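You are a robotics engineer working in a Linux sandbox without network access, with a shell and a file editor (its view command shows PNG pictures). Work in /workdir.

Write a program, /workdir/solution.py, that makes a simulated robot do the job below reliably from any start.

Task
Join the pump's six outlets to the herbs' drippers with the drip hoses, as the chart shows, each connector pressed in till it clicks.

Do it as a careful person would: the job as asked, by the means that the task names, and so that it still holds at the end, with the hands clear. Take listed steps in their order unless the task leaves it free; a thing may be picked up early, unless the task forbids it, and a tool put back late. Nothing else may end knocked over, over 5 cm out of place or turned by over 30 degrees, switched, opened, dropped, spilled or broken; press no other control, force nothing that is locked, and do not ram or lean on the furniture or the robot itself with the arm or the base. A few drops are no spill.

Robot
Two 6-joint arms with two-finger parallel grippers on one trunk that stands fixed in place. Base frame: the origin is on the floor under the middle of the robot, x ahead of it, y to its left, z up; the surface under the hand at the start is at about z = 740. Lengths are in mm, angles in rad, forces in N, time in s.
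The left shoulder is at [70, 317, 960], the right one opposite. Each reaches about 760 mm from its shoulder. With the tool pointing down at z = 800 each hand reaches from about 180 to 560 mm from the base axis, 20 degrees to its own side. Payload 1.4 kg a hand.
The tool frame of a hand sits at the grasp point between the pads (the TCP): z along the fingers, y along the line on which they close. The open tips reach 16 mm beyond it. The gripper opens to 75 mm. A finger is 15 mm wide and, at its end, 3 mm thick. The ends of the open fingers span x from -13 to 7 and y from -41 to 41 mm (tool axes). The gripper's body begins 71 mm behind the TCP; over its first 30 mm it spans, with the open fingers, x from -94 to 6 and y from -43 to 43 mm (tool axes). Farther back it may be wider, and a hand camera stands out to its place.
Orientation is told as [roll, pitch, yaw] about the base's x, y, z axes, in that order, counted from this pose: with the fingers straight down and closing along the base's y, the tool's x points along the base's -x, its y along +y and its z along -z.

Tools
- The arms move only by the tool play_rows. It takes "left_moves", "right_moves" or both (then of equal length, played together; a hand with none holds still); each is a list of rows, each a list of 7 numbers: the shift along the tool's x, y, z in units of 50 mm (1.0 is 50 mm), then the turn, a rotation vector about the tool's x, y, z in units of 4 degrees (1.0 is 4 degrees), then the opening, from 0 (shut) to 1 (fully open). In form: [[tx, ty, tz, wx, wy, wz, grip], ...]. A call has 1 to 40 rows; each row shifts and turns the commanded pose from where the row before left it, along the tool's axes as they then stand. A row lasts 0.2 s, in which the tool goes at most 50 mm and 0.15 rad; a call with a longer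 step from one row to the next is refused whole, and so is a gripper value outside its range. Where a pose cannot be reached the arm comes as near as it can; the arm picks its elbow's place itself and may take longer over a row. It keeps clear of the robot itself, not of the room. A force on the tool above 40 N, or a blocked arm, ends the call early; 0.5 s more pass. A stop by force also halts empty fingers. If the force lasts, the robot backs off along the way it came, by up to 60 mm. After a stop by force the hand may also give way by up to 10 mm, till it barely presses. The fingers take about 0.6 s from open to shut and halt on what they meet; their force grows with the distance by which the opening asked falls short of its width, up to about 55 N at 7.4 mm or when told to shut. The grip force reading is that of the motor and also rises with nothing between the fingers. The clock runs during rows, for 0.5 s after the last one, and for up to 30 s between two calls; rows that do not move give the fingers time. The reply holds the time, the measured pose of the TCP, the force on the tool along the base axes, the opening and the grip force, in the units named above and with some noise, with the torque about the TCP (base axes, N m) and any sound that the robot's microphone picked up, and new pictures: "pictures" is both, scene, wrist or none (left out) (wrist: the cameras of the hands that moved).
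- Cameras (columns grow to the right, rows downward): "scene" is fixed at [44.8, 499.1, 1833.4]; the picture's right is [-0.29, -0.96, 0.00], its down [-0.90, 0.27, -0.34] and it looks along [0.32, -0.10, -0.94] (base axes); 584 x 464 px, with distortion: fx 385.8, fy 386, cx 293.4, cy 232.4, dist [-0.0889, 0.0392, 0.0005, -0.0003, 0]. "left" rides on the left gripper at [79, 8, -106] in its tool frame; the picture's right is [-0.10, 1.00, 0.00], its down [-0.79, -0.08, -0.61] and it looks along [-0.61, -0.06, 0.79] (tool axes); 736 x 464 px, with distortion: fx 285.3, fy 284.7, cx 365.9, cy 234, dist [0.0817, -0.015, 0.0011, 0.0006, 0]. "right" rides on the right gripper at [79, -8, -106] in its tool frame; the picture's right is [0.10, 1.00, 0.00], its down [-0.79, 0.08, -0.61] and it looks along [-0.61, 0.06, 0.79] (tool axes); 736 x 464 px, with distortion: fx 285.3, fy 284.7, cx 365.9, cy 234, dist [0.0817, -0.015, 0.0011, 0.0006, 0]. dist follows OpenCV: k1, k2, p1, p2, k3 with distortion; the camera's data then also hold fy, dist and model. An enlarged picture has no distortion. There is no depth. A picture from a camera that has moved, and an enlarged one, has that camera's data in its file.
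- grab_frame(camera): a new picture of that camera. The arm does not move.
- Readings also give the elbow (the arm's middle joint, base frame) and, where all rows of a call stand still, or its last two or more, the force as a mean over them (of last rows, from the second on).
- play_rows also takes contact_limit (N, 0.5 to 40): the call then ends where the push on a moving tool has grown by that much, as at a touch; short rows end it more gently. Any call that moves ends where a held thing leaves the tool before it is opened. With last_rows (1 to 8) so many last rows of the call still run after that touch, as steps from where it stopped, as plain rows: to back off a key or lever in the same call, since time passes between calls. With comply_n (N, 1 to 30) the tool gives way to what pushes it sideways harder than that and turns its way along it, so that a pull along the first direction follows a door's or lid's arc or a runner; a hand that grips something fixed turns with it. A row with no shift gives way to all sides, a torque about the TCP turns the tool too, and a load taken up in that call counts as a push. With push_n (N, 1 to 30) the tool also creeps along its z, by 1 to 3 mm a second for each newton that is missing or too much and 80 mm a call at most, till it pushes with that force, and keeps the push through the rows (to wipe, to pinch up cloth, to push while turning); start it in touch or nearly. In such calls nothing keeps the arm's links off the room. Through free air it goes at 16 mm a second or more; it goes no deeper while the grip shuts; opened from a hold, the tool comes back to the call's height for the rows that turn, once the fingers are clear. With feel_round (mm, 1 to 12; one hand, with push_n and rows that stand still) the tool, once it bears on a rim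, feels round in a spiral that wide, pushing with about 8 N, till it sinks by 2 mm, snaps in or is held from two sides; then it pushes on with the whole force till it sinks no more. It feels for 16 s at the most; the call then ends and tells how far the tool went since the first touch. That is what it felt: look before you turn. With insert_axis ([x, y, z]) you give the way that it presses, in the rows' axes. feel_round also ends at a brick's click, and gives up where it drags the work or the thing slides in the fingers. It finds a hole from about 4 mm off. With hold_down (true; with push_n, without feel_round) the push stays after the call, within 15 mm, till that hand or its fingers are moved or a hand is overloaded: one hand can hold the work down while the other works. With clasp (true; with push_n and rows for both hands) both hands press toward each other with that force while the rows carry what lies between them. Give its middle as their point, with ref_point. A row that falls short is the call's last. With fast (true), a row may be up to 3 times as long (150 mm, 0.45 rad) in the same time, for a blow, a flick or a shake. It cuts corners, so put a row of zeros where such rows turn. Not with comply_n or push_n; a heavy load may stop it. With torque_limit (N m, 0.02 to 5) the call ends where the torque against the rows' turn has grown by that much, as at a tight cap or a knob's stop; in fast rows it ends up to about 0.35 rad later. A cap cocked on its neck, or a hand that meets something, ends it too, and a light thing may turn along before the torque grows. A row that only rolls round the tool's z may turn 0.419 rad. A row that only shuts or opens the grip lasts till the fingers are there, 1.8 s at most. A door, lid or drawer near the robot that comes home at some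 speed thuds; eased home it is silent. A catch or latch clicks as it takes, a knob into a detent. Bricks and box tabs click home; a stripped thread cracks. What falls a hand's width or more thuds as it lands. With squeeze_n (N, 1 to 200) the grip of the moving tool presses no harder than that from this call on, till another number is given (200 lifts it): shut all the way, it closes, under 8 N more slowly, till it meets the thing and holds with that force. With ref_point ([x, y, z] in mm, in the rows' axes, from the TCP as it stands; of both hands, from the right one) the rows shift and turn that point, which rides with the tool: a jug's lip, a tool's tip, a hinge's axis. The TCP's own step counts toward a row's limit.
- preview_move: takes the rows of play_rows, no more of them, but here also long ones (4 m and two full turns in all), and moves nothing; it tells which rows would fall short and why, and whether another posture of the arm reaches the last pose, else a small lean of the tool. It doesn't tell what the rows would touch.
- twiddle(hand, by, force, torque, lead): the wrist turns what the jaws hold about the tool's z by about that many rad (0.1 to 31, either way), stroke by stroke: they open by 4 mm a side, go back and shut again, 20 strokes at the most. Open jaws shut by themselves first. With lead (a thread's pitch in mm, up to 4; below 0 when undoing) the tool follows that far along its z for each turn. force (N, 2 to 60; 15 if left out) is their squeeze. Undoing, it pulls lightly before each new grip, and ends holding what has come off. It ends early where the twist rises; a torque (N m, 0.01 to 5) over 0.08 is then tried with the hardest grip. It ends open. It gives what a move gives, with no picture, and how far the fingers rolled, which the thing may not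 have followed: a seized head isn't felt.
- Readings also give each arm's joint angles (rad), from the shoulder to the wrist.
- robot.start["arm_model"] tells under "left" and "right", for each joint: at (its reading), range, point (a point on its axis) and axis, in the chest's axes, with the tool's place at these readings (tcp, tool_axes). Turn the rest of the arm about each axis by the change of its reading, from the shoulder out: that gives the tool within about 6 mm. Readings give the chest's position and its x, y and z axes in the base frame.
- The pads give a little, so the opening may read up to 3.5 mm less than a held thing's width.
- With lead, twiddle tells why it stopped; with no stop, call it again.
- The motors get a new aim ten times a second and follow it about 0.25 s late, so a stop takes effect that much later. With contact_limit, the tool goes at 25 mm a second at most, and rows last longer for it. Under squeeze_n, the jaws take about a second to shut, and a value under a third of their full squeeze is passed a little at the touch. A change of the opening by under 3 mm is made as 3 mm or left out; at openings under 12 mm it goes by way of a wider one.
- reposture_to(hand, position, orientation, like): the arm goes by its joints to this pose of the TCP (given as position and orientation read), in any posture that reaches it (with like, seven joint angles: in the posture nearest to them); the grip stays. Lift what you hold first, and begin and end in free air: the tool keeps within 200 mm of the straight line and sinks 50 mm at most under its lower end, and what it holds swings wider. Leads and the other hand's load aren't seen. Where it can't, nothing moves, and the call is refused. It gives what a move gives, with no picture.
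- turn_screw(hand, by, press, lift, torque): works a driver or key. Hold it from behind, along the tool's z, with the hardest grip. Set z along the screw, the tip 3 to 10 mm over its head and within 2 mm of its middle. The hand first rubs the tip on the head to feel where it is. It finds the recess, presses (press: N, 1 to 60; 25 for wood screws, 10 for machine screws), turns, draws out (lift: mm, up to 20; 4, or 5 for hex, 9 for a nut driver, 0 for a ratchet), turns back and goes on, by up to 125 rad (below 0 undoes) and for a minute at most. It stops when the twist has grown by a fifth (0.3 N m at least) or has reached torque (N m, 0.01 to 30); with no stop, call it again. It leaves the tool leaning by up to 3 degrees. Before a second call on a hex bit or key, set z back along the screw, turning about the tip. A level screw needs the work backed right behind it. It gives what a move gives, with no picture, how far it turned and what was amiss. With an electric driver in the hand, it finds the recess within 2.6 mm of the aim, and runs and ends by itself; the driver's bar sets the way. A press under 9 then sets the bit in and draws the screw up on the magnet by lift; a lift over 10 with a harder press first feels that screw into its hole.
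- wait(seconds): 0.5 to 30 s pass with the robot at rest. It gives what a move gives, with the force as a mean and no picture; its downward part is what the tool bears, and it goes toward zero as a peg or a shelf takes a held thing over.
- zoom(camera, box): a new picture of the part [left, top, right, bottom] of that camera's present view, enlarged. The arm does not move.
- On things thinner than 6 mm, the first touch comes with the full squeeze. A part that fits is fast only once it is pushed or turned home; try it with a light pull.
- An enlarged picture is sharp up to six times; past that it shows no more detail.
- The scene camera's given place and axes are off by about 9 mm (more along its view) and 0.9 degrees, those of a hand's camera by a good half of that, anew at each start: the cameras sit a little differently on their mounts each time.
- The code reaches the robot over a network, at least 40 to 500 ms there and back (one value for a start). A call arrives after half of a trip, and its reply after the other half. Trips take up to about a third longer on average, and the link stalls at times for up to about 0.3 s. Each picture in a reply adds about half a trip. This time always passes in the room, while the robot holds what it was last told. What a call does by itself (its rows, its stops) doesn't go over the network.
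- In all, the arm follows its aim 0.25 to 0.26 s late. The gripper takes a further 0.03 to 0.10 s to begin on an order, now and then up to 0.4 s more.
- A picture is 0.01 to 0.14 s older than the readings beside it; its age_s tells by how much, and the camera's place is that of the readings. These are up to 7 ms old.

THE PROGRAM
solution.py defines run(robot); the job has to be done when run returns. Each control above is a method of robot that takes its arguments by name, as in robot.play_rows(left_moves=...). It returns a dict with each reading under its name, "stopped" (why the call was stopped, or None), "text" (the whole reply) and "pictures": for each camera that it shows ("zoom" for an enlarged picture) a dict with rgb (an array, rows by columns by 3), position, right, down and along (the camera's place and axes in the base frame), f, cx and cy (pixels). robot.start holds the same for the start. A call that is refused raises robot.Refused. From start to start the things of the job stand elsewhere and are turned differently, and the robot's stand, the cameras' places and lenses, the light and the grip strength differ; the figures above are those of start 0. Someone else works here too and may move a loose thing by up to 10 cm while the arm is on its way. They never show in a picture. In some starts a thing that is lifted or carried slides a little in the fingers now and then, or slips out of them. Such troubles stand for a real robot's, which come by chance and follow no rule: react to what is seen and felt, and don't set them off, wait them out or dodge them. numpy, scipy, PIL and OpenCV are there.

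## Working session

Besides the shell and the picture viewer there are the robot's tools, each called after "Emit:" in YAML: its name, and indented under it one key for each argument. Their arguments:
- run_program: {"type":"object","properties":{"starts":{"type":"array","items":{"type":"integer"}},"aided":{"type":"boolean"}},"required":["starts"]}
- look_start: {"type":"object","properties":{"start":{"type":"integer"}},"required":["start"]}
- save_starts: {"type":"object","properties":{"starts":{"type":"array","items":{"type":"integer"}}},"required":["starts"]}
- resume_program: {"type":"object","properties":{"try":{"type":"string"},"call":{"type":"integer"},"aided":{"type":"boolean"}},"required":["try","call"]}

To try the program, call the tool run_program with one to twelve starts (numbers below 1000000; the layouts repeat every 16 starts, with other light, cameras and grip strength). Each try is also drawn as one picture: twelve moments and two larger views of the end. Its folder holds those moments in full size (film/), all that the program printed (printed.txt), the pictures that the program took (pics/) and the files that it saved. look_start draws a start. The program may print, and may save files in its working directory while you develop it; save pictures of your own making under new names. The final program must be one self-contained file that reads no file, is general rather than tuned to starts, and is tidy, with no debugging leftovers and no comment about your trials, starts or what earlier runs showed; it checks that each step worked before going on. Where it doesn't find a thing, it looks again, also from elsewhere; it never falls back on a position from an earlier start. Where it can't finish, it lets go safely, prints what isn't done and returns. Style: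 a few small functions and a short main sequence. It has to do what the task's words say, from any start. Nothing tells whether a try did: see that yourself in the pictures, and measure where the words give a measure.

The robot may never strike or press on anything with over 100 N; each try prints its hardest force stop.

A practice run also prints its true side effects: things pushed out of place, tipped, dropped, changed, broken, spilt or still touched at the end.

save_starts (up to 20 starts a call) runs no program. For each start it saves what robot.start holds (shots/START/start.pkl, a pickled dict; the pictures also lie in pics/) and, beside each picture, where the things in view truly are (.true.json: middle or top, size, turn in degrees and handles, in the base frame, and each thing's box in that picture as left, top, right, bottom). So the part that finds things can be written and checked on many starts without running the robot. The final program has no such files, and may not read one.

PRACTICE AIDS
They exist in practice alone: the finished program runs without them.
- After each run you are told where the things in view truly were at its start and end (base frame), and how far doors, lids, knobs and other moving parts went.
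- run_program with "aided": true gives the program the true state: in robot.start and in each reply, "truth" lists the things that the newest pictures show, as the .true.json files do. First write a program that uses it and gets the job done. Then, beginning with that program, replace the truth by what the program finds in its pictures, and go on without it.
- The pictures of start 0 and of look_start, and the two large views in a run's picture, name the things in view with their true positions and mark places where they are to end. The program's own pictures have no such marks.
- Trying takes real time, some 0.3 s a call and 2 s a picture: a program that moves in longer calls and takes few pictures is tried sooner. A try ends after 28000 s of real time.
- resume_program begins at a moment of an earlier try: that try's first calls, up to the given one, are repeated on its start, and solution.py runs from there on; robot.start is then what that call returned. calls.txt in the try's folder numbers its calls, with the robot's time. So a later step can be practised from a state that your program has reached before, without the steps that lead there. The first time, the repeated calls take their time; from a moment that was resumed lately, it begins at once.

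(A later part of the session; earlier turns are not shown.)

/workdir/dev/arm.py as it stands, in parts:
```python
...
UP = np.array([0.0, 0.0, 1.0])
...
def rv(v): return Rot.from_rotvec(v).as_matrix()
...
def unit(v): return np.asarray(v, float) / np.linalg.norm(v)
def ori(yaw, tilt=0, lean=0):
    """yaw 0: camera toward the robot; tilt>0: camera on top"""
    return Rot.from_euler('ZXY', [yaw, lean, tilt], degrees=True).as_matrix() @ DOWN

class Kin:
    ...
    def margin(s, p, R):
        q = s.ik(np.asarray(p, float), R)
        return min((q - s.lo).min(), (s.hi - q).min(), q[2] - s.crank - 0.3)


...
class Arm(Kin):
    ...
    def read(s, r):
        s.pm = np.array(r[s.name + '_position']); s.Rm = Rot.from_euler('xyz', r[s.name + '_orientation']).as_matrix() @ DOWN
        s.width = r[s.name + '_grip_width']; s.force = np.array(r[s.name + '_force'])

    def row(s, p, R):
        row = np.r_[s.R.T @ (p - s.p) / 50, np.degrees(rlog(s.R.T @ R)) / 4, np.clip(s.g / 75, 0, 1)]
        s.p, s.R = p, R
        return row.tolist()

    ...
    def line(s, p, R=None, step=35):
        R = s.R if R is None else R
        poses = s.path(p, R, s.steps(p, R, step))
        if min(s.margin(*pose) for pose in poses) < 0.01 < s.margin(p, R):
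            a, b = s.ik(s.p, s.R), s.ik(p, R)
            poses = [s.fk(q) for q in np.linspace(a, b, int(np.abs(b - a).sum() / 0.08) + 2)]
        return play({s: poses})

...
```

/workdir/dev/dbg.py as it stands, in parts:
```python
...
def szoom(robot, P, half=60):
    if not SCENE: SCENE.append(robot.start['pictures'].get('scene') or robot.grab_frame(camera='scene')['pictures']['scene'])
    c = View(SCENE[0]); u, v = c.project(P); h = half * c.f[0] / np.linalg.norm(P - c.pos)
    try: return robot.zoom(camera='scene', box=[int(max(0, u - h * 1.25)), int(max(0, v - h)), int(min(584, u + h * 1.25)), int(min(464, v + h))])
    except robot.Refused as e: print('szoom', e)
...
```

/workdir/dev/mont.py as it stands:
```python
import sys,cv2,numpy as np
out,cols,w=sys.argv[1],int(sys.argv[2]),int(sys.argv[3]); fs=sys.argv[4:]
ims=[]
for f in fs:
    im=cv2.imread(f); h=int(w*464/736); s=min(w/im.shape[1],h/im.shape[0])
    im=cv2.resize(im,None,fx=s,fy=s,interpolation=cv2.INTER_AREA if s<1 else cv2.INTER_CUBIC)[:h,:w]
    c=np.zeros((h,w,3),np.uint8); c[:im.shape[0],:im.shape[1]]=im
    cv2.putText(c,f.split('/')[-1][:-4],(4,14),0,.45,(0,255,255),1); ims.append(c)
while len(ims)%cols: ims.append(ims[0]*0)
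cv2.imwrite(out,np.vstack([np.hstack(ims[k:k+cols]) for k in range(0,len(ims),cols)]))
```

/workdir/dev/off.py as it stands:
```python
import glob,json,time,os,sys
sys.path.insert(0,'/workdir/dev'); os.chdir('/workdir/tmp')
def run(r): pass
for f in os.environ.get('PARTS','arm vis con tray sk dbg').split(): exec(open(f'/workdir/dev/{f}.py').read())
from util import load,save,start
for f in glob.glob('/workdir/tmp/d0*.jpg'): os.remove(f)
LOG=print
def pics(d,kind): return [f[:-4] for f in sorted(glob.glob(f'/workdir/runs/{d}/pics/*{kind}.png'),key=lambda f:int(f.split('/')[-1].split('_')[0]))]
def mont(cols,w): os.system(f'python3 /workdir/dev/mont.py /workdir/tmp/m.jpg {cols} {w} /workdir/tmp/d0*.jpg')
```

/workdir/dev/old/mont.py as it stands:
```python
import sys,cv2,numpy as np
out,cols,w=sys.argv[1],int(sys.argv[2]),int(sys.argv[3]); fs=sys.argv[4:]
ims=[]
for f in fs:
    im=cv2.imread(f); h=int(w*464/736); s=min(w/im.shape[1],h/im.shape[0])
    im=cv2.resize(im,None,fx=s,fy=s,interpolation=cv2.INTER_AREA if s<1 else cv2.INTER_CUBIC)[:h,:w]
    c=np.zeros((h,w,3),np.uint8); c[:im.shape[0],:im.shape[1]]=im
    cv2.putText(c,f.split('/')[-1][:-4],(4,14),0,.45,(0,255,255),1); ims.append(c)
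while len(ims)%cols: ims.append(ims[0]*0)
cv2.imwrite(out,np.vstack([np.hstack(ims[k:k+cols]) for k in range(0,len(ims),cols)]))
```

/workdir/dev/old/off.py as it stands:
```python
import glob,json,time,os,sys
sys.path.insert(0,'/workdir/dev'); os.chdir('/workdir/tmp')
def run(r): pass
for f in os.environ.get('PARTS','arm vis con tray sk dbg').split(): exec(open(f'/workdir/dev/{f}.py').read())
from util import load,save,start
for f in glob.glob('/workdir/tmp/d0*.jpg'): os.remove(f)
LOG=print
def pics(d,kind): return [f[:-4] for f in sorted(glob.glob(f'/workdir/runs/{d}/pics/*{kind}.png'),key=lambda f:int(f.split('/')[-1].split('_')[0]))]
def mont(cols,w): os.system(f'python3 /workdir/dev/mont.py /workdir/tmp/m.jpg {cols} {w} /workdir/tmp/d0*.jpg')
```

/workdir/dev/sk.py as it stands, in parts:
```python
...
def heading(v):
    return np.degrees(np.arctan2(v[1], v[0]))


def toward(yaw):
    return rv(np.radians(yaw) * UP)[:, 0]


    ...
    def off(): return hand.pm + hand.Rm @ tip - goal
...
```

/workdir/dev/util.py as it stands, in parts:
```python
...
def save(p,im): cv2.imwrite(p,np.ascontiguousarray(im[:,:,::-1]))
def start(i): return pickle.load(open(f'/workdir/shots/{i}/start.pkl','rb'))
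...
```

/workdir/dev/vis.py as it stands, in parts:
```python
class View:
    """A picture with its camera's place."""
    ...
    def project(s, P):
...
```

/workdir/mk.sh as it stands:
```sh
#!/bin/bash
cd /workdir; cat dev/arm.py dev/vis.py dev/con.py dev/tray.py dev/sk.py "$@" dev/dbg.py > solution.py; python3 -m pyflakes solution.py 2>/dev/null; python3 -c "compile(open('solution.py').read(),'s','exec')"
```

View /workdir/tmp/m.jpg

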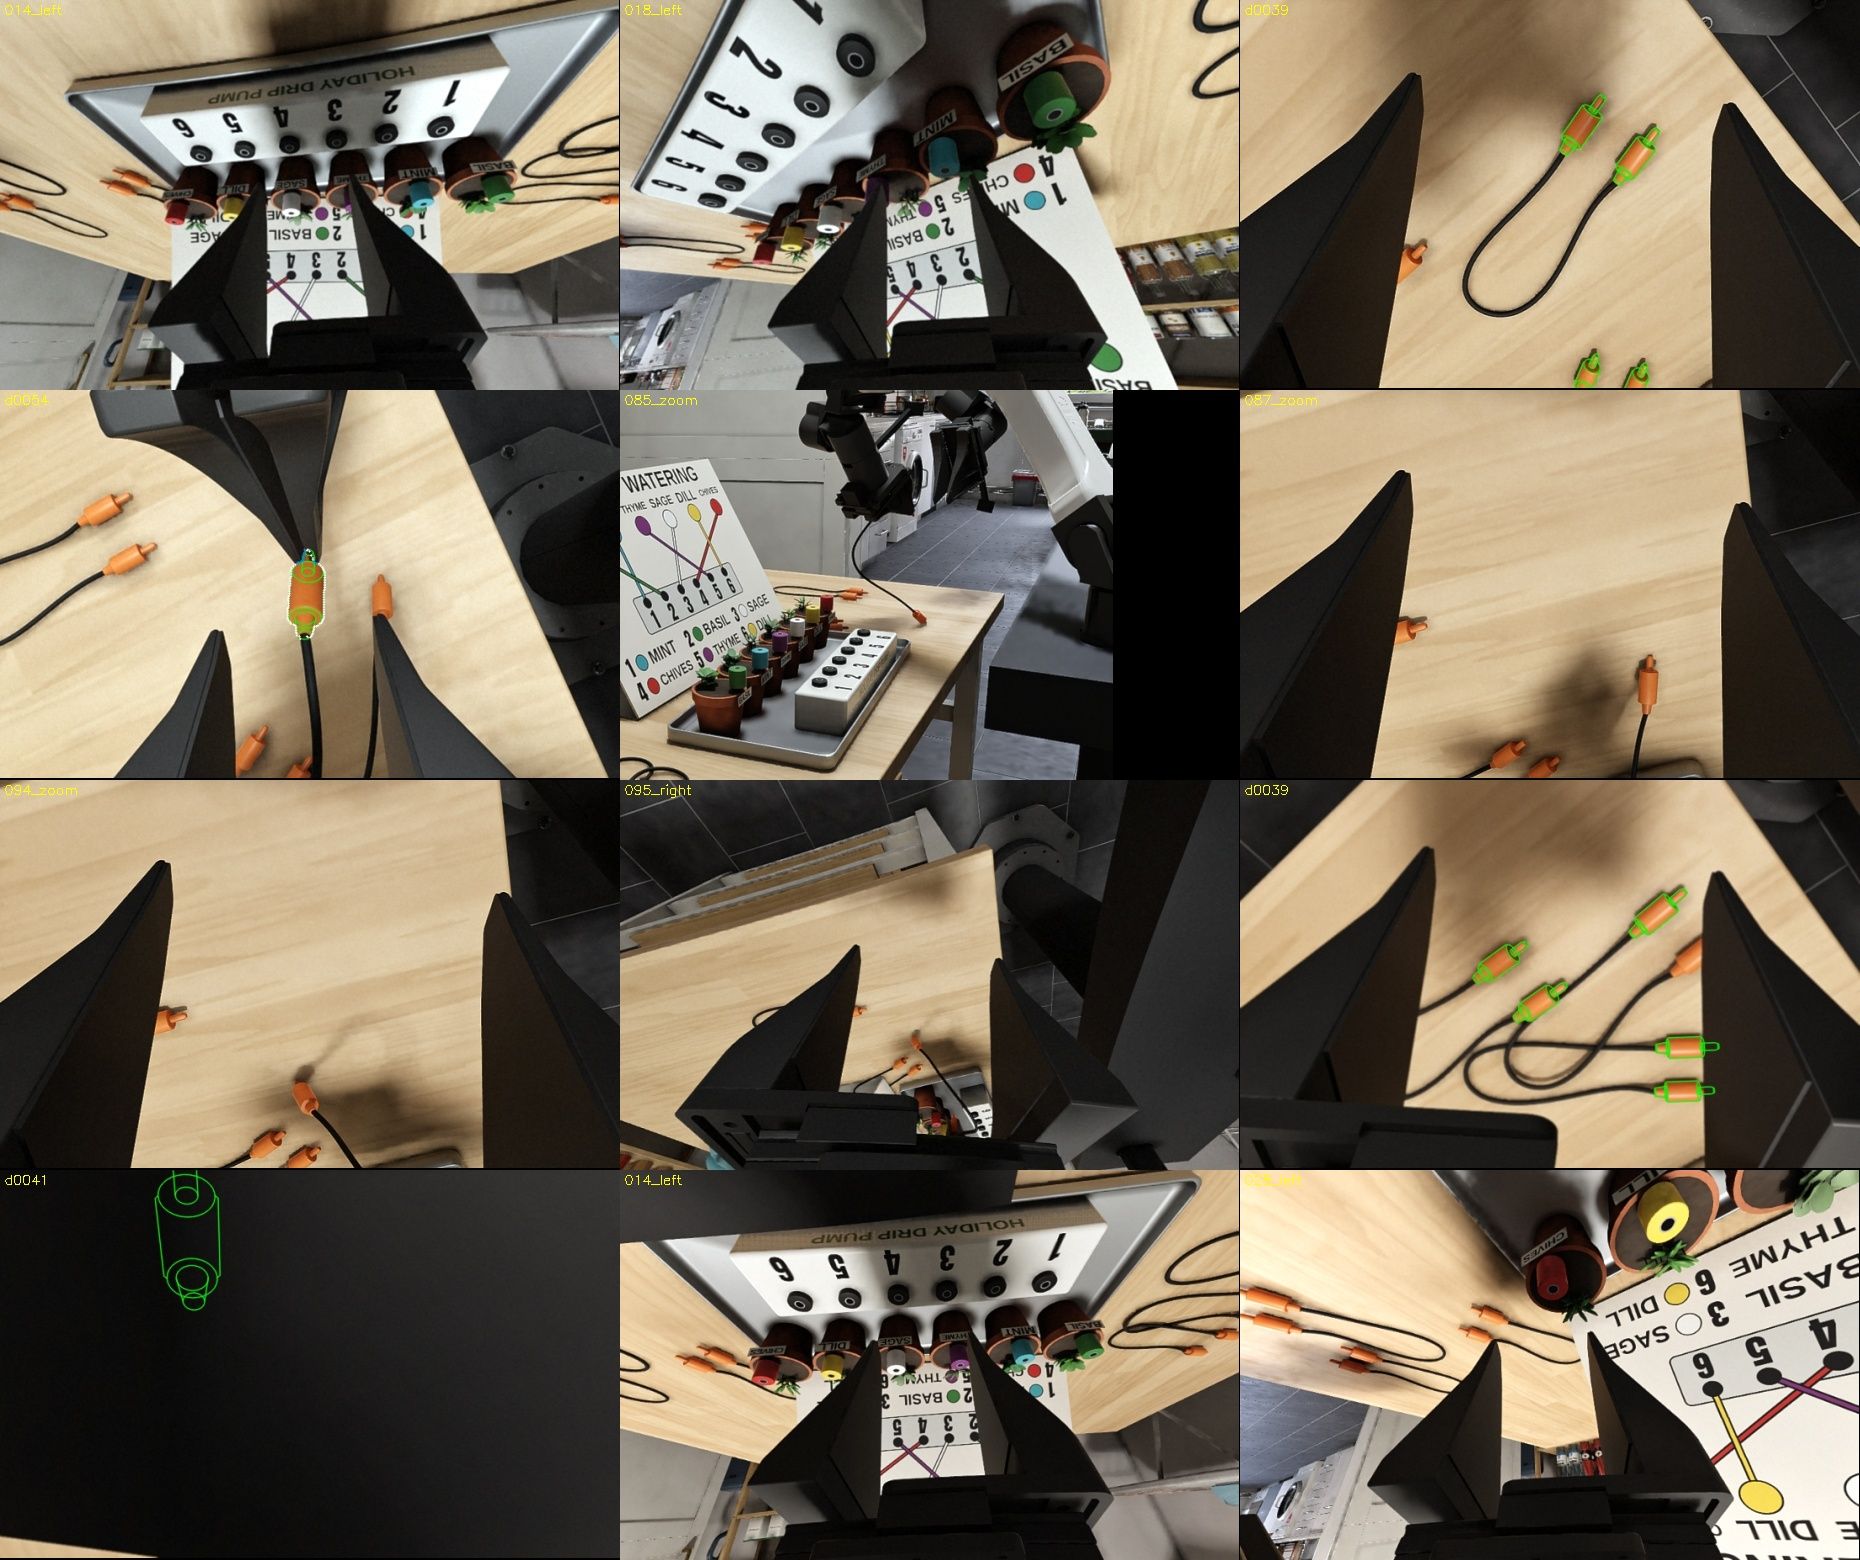

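```bash
cd /workdir && sed -n 66,76p runs/020_start3/calls.txt | cut -c1-100; grep -a "^\[\(69\|70\|73\|72\)\]" runs/020_start3/log.txt | cut -c1-120; cat > dev/e14.py <<'E'


def run(robot):
    left, right = Arm(robot, 'left'), Arm(robot, 'right'); left.g = 0
    right.g = 75; right.line(np.array([560, -200, 830]), ori(100, -30))
    def shot(): szoom(robot, np.array([400, -40, 830]), 150)
    r = robot.preview_move(left_moves=[[0, 0, -1, 0, 0, 0, 0], [0, 8, 0, 0, 0, 0, 0]]); LOG({k: v for k, v in r.items()})
    p0 = left.p.copy(); d = toward(70)
    shot()
    for dz, s, t in ((-35, 0, 32), (-70, 0, 32), (-90, 40, 32), (-90, 80, 32)):
        left.line(p0 + dz * UP + s * d, ori(70, t), step=15); shot()
    left.line(p0 + [-40, 0, 90], ori(60, 10)); shot()
    p1 = p0 + [-50, -70, 0]
    for dz, s, t in ((30, 0, 32), (-30, 0, 32), (-50, 50, 32), (-70, 100, 32), (-90, 150, 32)):
        left.line(p1 + dz * UP + s * d, ori(60, t), step=15); shot()
E
./mk.sh dev/e14.py; cat > dev/t10.py <<'E'
exec(open('/workdir/dev/off.py').read())
out=[]
for i in (0,8,10,5,3,13):
    v=View(start(i)['pictures']['scene']); im=np.uint8(np.clip(v.rgb*1.6,0,255)).copy()
    for z,c in ((880,(255,0,0)),(800,(0,255,0))):
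        X,Y=170,420
        P=np.vstack([np.linspace(a,b,20) for a,b in (((-170,-Y,z),(X,-Y,z)),((X,-Y,z),(X,Y,z)),((X,Y,z),(-170,Y,z)))])
        for p in v.project(P): cv2.circle(im,tuple(map(int,p)),1,c,-1)
    out.append(im)
save('/workdir/tmp/m.jpg',np.vstack([np.hstack(out[:3]),np.hstack(out[3:])]))
E
python3 dev/t10.py
```

```text
66 80.2 s zoom
67 81.8 s play_rows
68 83.1 s play_rows
69 84.4 s play_rows
70 85.6 s play_rows
71 85.7 s zoom
72 88.5 s play_rows
73 88.6 s zoom
74 91.7 s play_rows
75 95.6 s play_rows
76 96.6 s play_rows
[69] R t 84.4 3 cmd [ 349.  -117.4  927.6] err [1.8 0.7 1.1] [ 0.  -0.2 -0.2] F [ 3.   1.6 -0.6] w 22.4  
[70] R t 85.6 2 cmd [ 333.2 -160.8  946.9] err [1.2 1.7 0. ] [-0.1 -0.1 -0.2] F [ 1.8 -0.9 -0.2] w 22.4  
[72] R t 88.5 10 cmd [ 336.8 -337.6  930. ] err [-0.5  0.8  0.6] [ 0.1 -0.2  0.1] F [-0.4 -0.4  0.4] w 74.9  
```

View /workdir/tmp/m.jpg

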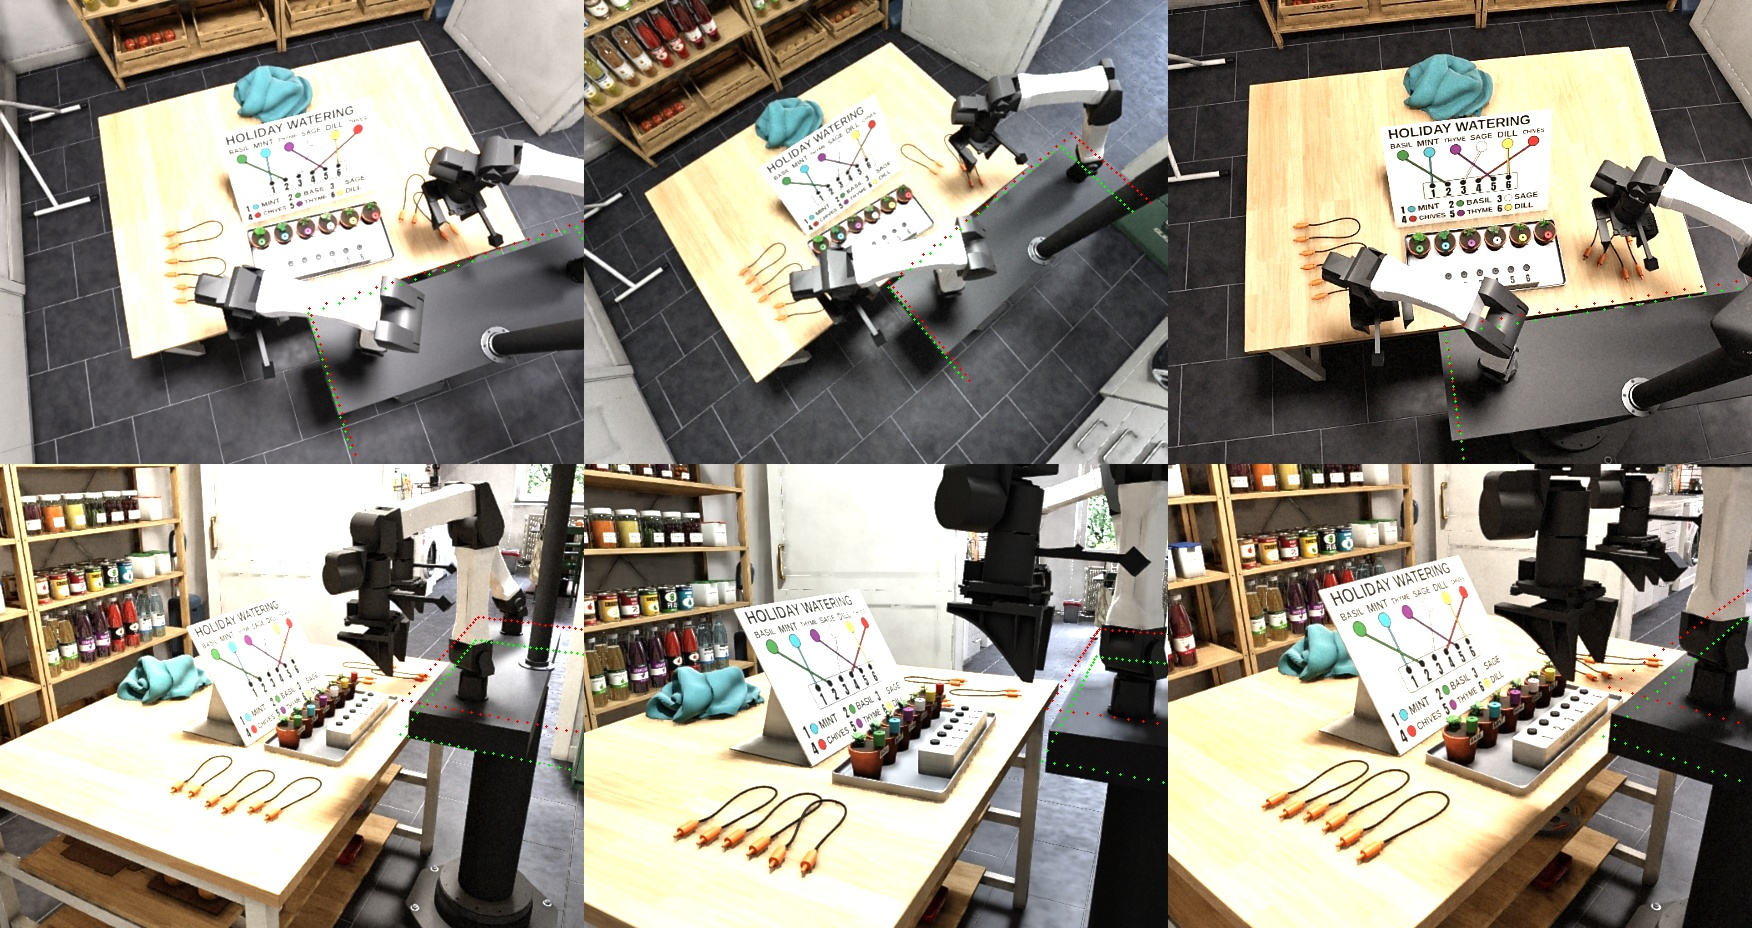

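Emit:
resume_program:
  try: "020_start3"
  call: 73
  aided: true

```text
start 3: the program ran to its end; ended at 112 s after 26 calls; force stops 0; side effects: dp hose1 a is still touched; dp hose1 is still touched; picture: runs/021_start3/film.png
truly, at the start (base frame, mm): drip hose middle [426.0, -112.0, 742.0]; hose connector middle [342.0, -157.0, 747.0], turned 104.0 degrees; hose connector middle [331.0, -118.0, 747.0], turned -72.0 degrees; drip hose middle [427.0, 619.0, 744.0]; hose connector middle [386.0, 705.0, 747.0], turned 11.0 degrees; hose connector middle [424.0, 715.0, 747.0], turned 15.0 degrees; drip hose middle [482.0, 613.0, 742.0]; hose connector middle [460.0, 706.0, 747.0], turned -2.0 degrees; hose connector middle [500.0, 706.0, 747.0], turned -177.0 degrees; drip hose middle [556.0, 624.0, 742.0]; hose connector middle [534.0, 716.0, 747.0], turned -1.0 degrees; hose connector middle [574.0, 717.0, 747.0], turned -176.0 degrees; drip hose middle [547.0, 64.0, 745.0]; hose connector middle [475.0, 3.0, 747.0], turned -60.0 degrees; hose connector middle [454.0, 37.0, 747.0], turned 123.0 degrees; drip hose middle [590.0, -178.0, 742.0]
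truly, at the end (base frame, mm): drip hose middle [393.0, 62.0, 777.0]; hose connector middle [380.0, 6.0, 819.0], turned 76.0 degrees; hose connector middle [275.0, 29.0, 748.0], turned -65.0 degrees; drip hose middle [427.0, 619.0, 744.0]; hose connector middle [386.0, 705.0, 747.0], turned 11.0 degrees; hose connector middle [424.0, 715.0, 747.0], turned 15.0 degrees; drip hose middle [482.0, 613.0, 742.0]; hose connector middle [460.0, 706.0, 747.0], turned -2.0 degrees; hose connector middle [500.0, 706.0, 747.0], turned -177.0 degrees; drip hose middle [556.0, 624.0, 742.0]; hose connector middle [534.0, 716.0, 747.0], turned -1.0 degrees; hose connector middle [574.0, 717.0, 747.0], turned -176.0 degrees; drip hose middle [547.0, 64.0, 745.0]; hose connector middle [475.0, 3.0, 747.0], turned -60.0 degrees; hose connector middle [454.0, 37.0, 747.0], turned 123.0 degrees; drip hose middle [590.0, -178.0, 742.0]
```

```bash
cd /workdir; cut -c1-420 runs/021_start3/log.txt; python3 dev/mont.py tmp/m.jpg 4 460 runs/021_start3/pics/*zoom.png; ls runs/021_start3/pics | grep -c png
```

```text
[1]    truth [([376.0, -69.0, 927.0], 53)]
[2]    truth [([376.0, -69.0, 927.0], 53)]
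[3] R t 91.9 9 cmd [ 560. -200.  830.] err [11.4 -1.   0.3] [-0.  -2.3 -0.2] F [-5.7  0.1 -1.3] w 74.9  
[4]    truth [([376.0, -69.0, 927.0], 53)]
[4] {'stopped': None, 'text': 'left hand would fall short: row 2 (row 2: joint 6 at its end (1 is at the shoulder); short by 39.0 mm and 0.0 rad; no clear posture reaches the last pose from here; it does with the tool turned by [-0.105, 0.209, -0.087] rad about the base axes)', 'left hand would fall short': 'row 2 (row 2: joint 6 at its end (1 is at the shoulder); short by 39.0 mm and 0.0 rad; no clear posture reache
[5]    truth [([376.0, -69.0, 927.0], 53)]
[6]    truth [([376.0, -69.0, 927.0], 53)]
[7] L t 93.8 3 cmd [381.4 -60.4 893.2] err [-2.  -0.2  0.3] [-0.3  0.6 -0.2] F [-1.3  1.8  0.4] w 12.7  
[8]    truth [([375.0, -68.0, 894.0], 52)]
[9] L t 95.3 3 cmd [381.4 -60.4 858.2] err [-1.2 -0.5  2.1] [-0.3  0.1 -0.2] F [0.4 0.4 0.7] w 12.7  
[10]    truth [([376.0, -68.0, 861.0], 51)]
[11] L t 97.0 3 cmd [395.1 -22.8 838.2] err [-1.5 -1.5 -0.6] [0.1 0.1 0.1] F [-3.4  2.3  0.2] w 12.7  
[12]    truth [([390.0, -31.0, 838.0], 51)]
[13] L t 98.5 3 cmd [408.8  14.8 838.2] err [ 0.7 -1.1 -0.1] [ 0.  -0.   0.1] F [-2.6  0.2 -0.2] w 12.7  
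[14]    truth [([406.0, 7.0, 838.0], 51)]
[15] L t 100.7 6 cmd [ 341.4  -60.4 1018.2] err [  3.6   6.7 -14.1] [-2.3  0.7  0.4] F [-2.4  1.8 -1.2] w 12.7  ['left hand out of reach, approached as far as the arm can: row 6 (row 6: joint 4 at its end (1 is at the shoulder); short by 16.0 mm and 0.035 rad)']
[16]    truth [([340.0, -65.0, 1000.0], 32), ([349.0, -8.0, 761.0], 12)]
[17] L t 105.2 18 cmd [ 331.4 -130.4  958.2] err [  4.4   5.2 -10.5] [-1.7  0.4  0.8] F [-0.9  0.7  0.2] w 12.7  
[18]    truth [([330.0, -134.0, 947.0], 53), ([358.0, -8.0, 759.0], 31)]
[19] L t 106.9 4 cmd [ 331.4 -130.4  898.2] err [  5.    1.7 -10.1] [-1.9  0.5  0.8] F [ 0.3 -0.6  1.2] w 12.7  
[20]    truth [([331.0, -137.0, 887.0], 53)]
[21] L t 108.6 4 cmd [348.5 -83.4 878.2] err [  2.9   1.9 -12.4] [-1.7  0.7  0.9] F [ 3.7 -2.3 -1.3] w 12.7  
[22]    truth [([345.0, -90.0, 864.0], 52)]
[23] L t 110.3 4 cmd [365.6 -36.4 858.2] err [  2.8   2.1 -14.6] [-1.6  0.6  0.9] F [0.9 0.3 0.8] w 12.7  
[24]    truth [([363.0, -42.0, 843.0], 52)]
[25] L t 112.0 4 cmd [382.7  10.6 838.2] err [  2.2   1.9 -17.3] [-1.6  0.4  0.8] F [-2.1  0.5  0.5] w 12.7  
[26]    truth [([380.0, 6.0, 819.0], 52)]
15
```

View /workdir/tmp/m.jpg

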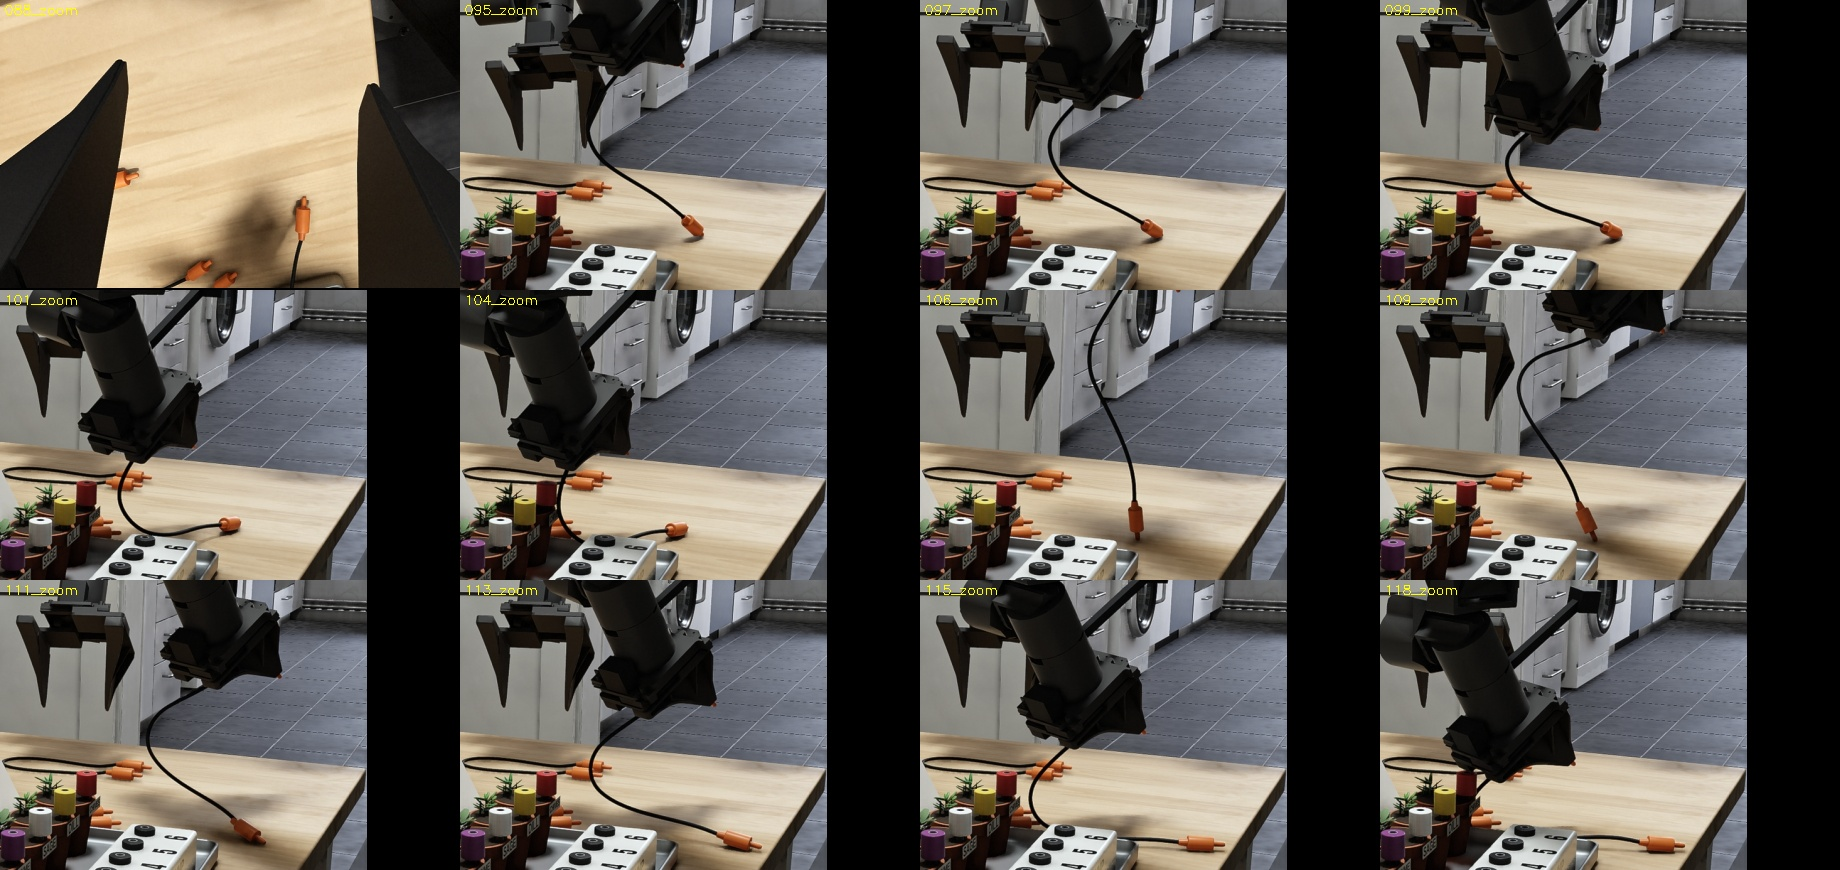

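```bash
cd /workdir
cat > dev/t9.py <<'E'
exec(open('/workdir/dev/off.py').read())
s=start(3); K={n:Kin(s['arm_model'][n],np.array(s['chest position'])) for n in ('left','right')}
L,Rr=K['left'],K['right']
for x,y in ((350,-50),(400,0),(450,-100),(480,-30),(520,-100),(560,-50)):
    print(x,y)
    for z in (930,980,1030,1080,1130):
        o=[]
        for t in (-100,-118,-135):
            b=max((min(Rr.margin(np.array([x,y,z]),ori(yaw,t)),Rr.margin(np.array([x,y,z])-60*toward(yaw),ori(yaw,t))),yaw) for yaw in range(-30,111,10)); o.append(f'{b[0]:.2f}@{b[1]}')
        A=np.array([x-30,y-30,z+270]); az=heading(A-L.base)
        l=[round(L.margin(A,ori(az,-t)@rv([0,0,np.radians(-100)])),2) for t in (30,45,60,75,90)]
        print('   ',z,o,l)
E
python3 dev/t9.py | sed 's/np.float64//g; s/[()]//g'
```

```text
350 -50
    930 ['-0.78@70', '-1.48@70', '-1.54@100'] [-0.3, 0.36, 0.38, 0.35, 0.31]
    980 ['-0.17@40', '-1.30@20', '-1.60@100'] [-0.3, -0.3, 0.38, 0.35, 0.31]
    1030 ['0.12@20', '-0.85@40', '-1.47@70'] [-0.32, -0.3, 0.02, 0.35, 0.31]
    1080 ['0.32@70', '-0.24@40', '-1.16@40'] [-0.36, -0.3, -0.3, 0.32, 0.31]
    1130 ['0.47@70', '0.12@40', '-0.67@40'] [-0.39, -0.3, -0.3, -0.3, 0.31]
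400 0
    930 ['-0.44@70', '-1.09@20', '-1.35@-20'] [-0.3, 0.37, 0.39, 0.35, 0.31]
    980 ['-0.12@40', '-0.91@30', '-1.29@70'] [-0.3, -0.3, 0.39, 0.35, 0.31]
    1030 ['0.25@50', '-0.60@40', '-1.13@40'] [-0.33, -0.3, 0.1, 0.35, 0.31]
    1080 ['0.46@20', '-0.24@40', '-0.89@40'] [-0.37, -0.3, -0.3, 0.35, 0.31]
    1130 ['0.63@70', '0.08@40', '-0.60@40'] [-0.4, -0.3, -0.3, -0.3, 0.31]
450 -100
    930 ['-0.50@0', '-1.17@50', '-1.43@-30'] [-0.3, -0.3, 0.37, 0.34, 0.31]
    980 ['-0.14@30', '-0.98@40', '-1.35@0'] [-0.3, -0.3, -0.3, 0.34, 0.31]
    1030 ['0.24@40', '-0.64@30', '-1.20@20'] [-0.3, -0.3, -0.3, 0.18, 0.31]
    1080 ['0.43@50', '-0.24@30', '-0.94@30'] [-0.3, -0.3, -0.3, -0.3, 0.31]
    1130 ['0.60@0', '0.08@30', '-0.62@30'] [-0.3, -0.3, -0.3, -0.3, -0.3]
480 -30
    930 ['-0.28@60', '-0.89@10', '-1.13@-30'] [-0.3, -0.3, 0.37, 0.34, 0.31]
    980 ['-0.04@30', '-0.72@30', '-1.10@50'] [-0.3, -0.3, 0.14, 0.34, 0.31]
    1030 ['0.25@30', '-0.48@30', '-0.95@30'] [-0.3, -0.3, -0.3, 0.34, 0.31]
    1080 ['0.52@30', '-0.20@30', '-0.76@30'] [-0.3, -0.3, -0.3, -0.3, 0.31]
    1130 ['0.72@50', '0.08@30', '-0.53@30'] [-0.3, -0.3, -0.3, -0.3, -0.02]
520 -100
    930 ['-0.28@50', '-0.88@0', '-1.15@80'] [-0.3, -0.3, -0.3, 0.34, 0.31]
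    980 ['-0.04@20', '-0.71@20', '-1.09@40'] [-0.3, -0.3, -0.3, 0.27, 0.31]
    1030 ['0.25@20', '-0.47@20', '-0.95@20'] [-0.3, -0.3, -0.3, -0.3, 0.31]
    1080 ['0.53@20', '-0.20@20', '-0.75@20'] [-0.3, -0.3, -0.3, -0.3, -0.3]
    1130 ['0.72@40', '0.07@20', '-0.52@20'] [-0.3, -0.3, -0.3, -0.3, -0.3]
560 -50
    930 ['-0.10@60', '-0.65@10', '-0.70@90'] [-0.3, -0.3, -0.16, 0.34, 0.31]
    980 ['0.08@50', '-0.51@30', '-0.77@90'] [-0.3, -0.3, -0.3, 0.3, 0.31]
    1030 ['0.30@30', '-0.33@30', '-0.74@90'] [-0.3, -0.3, -0.3, -0.3, 0.31]
    1080 ['0.53@30', '-0.12@30', '-0.60@30'] [-0.3, -0.3, -0.3, -0.3, -0.21]
    1130 ['0.74@30', '0.10@30', '-0.41@30'] [-0.3, -0.3, -0.3, -0.3, -0.3]
```

```bash
cd /workdir && cat > dev/e15.py <<'E'


def run(robot):
    import re
    left, right = Arm(robot, 'left'), Arm(robot, 'right')
    left.line(np.array([330, 400, 980]), ori(0, -18)); right.line(np.array([380, -150, 950]), ori(0, -18))
    def probe(h, a, b, R, tag):
        p0, R0 = h.p, h.R
        pts = np.linspace(a, b, 39)
        rows = [h.row(p, R) for p in pts]; h.p, h.R = p0, R0
        t = robot.preview_move(**{h.name + '_moves': rows})['text']
        m = re.search(r'\(row (\d+): ([^;]*); short by ([\d.]+)', t)
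        if not m: return LOG(tag, 'ok', t[:40])
        p = pts[int(m[1]) - 1] - float(m[3]) * unit(b - a); c = p + R @ [88, 8 * (1 if h.name == 'left' else -1), -118]
        LOG(tag, 'row', m[1], 'tcp', p.round(), 'cam', c.round(), 'r', round(np.linalg.norm((c - h.base)[:2])), 'm', round(h.margin(p, R), 2), m[2][-22:])
    for z in (815, 865, 920, 980):
        for yaw in (0, 30, -50):
            probe(left, np.array([380., 300, z]), np.array([140., 300, z]), ori(yaw, -18), f'L z{z} y{yaw}')
    for y in (240, 380, 450):
        probe(left, np.array([380., y, 815]), np.array([140., y, 815]), ori(0, -18), f'L Y{y}')
    for z, t in ((760, -32), (760, -15), (760, 0), (760, 15), (800, -32), (830, -32), (930, -82), (960, -82)):
        probe(right, np.array([420., -50, z]), np.array([140., -50, z]), ori(0 if t > -50 else 60, t), f'R z{z} t{t}')
    left.line(np.array([360, 20, 860]), ori(70, 35))
    for z in (780, 850):
        for yaw in (40, 70, 100):
            probe(right, np.array([360., 20, z]) - 220 * toward(yaw), np.array([360., 20, z]), ori(yaw, -32), f'RL z{z} y{yaw}')
E
./mk.sh dev/e15.py
```

```text
(no output)
```

Emit:
run_program:
  starts: [6]
  aided: true

```text
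start 6: the program ran to its end; ended at 20 s after 32 calls; force stops 0; side effects: none; picture: runs/022_start6/film.png
truly, at the start (base frame, mm): drip hose middle [323.0, -15.0, 742.0]; hose connector middle [240.0, -62.0, 747.0], turned 105.0 degrees; hose connector middle [228.0, -24.0, 747.0], turned -70.0 degrees; drip hose middle [303.0, 720.0, 742.0]; hose connector middle [278.0, 812.0, 747.0], turned 1.0 degrees; hose connector middle [318.0, 814.0, 747.0], turned -174.0 degrees; drip hose middle [382.0, 723.0, 743.0]; hose connector middle [358.0, 815.0, 747.0], turned -1.0 degrees; hose connector middle [398.0, 817.0, 747.0], turned -168.0 degrees; drip hose middle [436.0, 726.0, 743.0]; hose connector middle [442.0, 821.0, 747.0], turned 163.0 degrees; hose connector middle [480.0, 810.0, 747.0], turned 168.0 degrees; drip hose middle [460.0, 132.0, 742.0]; hose connector middle [379.0, 82.0, 747.0], turned 107.0 degrees; hose connector middle [365.0, 120.0, 747.0], turned -68.0 degrees; drip hose middle [412.0, -69.0, 742.0]
truly, at the end (base frame, mm): drip hose middle [323.0, -15.0, 742.0]; hose connector middle [240.0, -62.0, 747.0], turned 105.0 degrees; drip hose middle [303.0, 720.0, 742.0]; hose connector middle [278.0, 812.0, 747.0], turned 1.0 degrees; hose connector middle [318.0, 814.0, 747.0], turned -174.0 degrees; drip hose middle [382.0, 723.0, 743.0]; hose connector middle [358.0, 815.0, 747.0], turned -1.0 degrees; hose connector middle [398.0, 817.0, 747.0], turned -168.0 degrees; drip hose middle [436.0, 726.0, 743.0]; hose connector middle [442.0, 821.0, 747.0], turned 163.0 degrees; hose connector middle [480.0, 810.0, 747.0], turned 168.0 degrees; drip hose middle [460.0, 132.0, 742.0]; hose connector middle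 [379.0, 82.0, 747.0], turned 107.0 degrees; hose connector middle [365.0, 120.0, 747.0], turned -68.0 degrees; drip hose middle [412.0, -69.0, 742.0]; hose connector middle [321.0, -98.0, 747.0], turned 94.0 degrees
```

```bash
cd /workdir && cut -c1-160 runs/022_start6/log.txt
```

```text
[1] L t 2.1 7 cmd [330. 400. 980.] err [-0.2  0.4 -1.1] [ 0.2  0.1 -0.3] F [-2.9 -0.9 -1.8] w 75.0  
[2] R t 4.2 6 cmd [ 380. -150.  950.] err [-1.2 -0.2 -2.2] [0.1 0.3 0.1] F [2.4 1.4 0.5] w 75.0  
[3] L z815 y0 row 25 tcp [236. 300. 815.] cam [116. 308. 900.] r 57 m 0.29  meet the robot's body
[4] L z815 y30 row 28 tcp [212. 300. 815.] cam [104. 247. 900.] r 69 m 0.23  meet the robot's body
[5] L z815 y-50 row 27 tcp [222. 300. 815.] cam [151. 397. 900.] r 133 m 0.29  meet the robot's body
[6] L z865 y0 row 20 tcp [264. 300. 865.] cam [144. 308. 950.] r 84 m 0.51  meet the robot's body
[7] L z865 y30 row 27 tcp [223. 300. 865.] cam [115. 247. 950.] r 76 m 0.41  meet the robot's body
[8] L z865 y-50 row 31 tcp [198. 300. 865.] cam [126. 397. 950.] r 117 m 0.38  meet the robot's body
[9] L z920 y0 row 24 tcp [243. 300. 920.] cam [ 123.  308. 1005.] r 63 m 0.64  meet the robot's body
[10] L z920 y30 row 33 tcp [186. 300. 920.] cam [  78.  247. 1005.] r 56 m 0.46  meet the robot's body
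[11] L z920 y-50 row 33 tcp [185. 300. 920.] cam [ 114.  397. 1005.] r 111 m 0.4  meet the robot's body
[12] L z980 y0 row 39 tcp [144. 300. 980.] cam [  24.  308. 1065.] r 37 m 0.14  meet the robot's body
[13] L z980 y30 ok every row is in reach
[14] L z980 y-50 row 37 tcp [157. 300. 980.] cam [  86.  397. 1065.] r 100 m 0.09  meet the robot's body
[15] L Y240 row 27 tcp [222. 240. 815.] cam [102. 248. 900.] r 67 m 0.29  meet the robot's body
[16] L Y380 row 31 tcp [198. 380. 815.] cam [ 77. 388. 900.] r 89 m 0.25  meet the robot's body
[17] L Y450 row 33 tcp [184. 450. 815.] cam [ 64. 458. 900.] r 158 m 0.4  meet the robot's body
[18] R z760 t-32 row 16 tcp [315. -50. 760.] cam [178. -58. 813.] r 269 m 0.81  meet the robot's body
[19] R z760 t-15 row 19 tcp [294. -50. 760.] cam [179. -58. 851.] r 269 m 0.97  meet the robot's body
[20] R z760 t0 row 36 tcp [172. -50. 760.] cam [ 84. -58. 878.] r 243 m 0.81  meet the robot's body
[21] R z760 t15 row 37 tcp [162. -50. 760.] cam [107. -58. 897.] r 246 m 0.93  meet the robot's body
[22] R z800 t-32 row 16 tcp [315. -50. 800.] cam [178. -58. 853.] r 269 m 0.84  meet the robot's body
[23] R z830 t-32 row 34 tcp [185. -50. 830.] cam [ 48. -58. 883.] r 242 m 0.69  meet the robot's body
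[24] R z930 t-82 row 25 tcp [251. -50. 930.] cam [ 194. -166.  859.] r 189 m -0.02 (1 is at the shoulder)
[25] R z960 t-82 ok every row is in reach
[26] L t 17.3 13 cmd [360.  20. 860.] err [-3.  -2.  -0.3] [ 0.1 -0.1 -0.3] F [ 2.4 -0.8 -0.8] w 75.0  
[27] RL z780 y40 row 1 tcp [ 153. -154.  780.] cam [  53. -248.  833.] r 52 m -0.0  meet the robot's body
[28] RL z780 y70 row 35 tcp [351.  -6. 780.] cam [ 311. -137.  833.] r 299 m 0.99 uld meet the other arm
[29] RL z780 y100 ok every row is in reach
[30] RL z850 y40 row 1 tcp [ 185. -127.  850.] cam [  85. -221.  903.] r 83 m 0.3  meet the robot's body
[31] RL z850 y70 row 37 tcp [355.   5. 850.] cam [ 315. -126.  903.] r 309 m 1.13 uld meet the other arm
[32] RL z850 y100 ok every row is in reach
```

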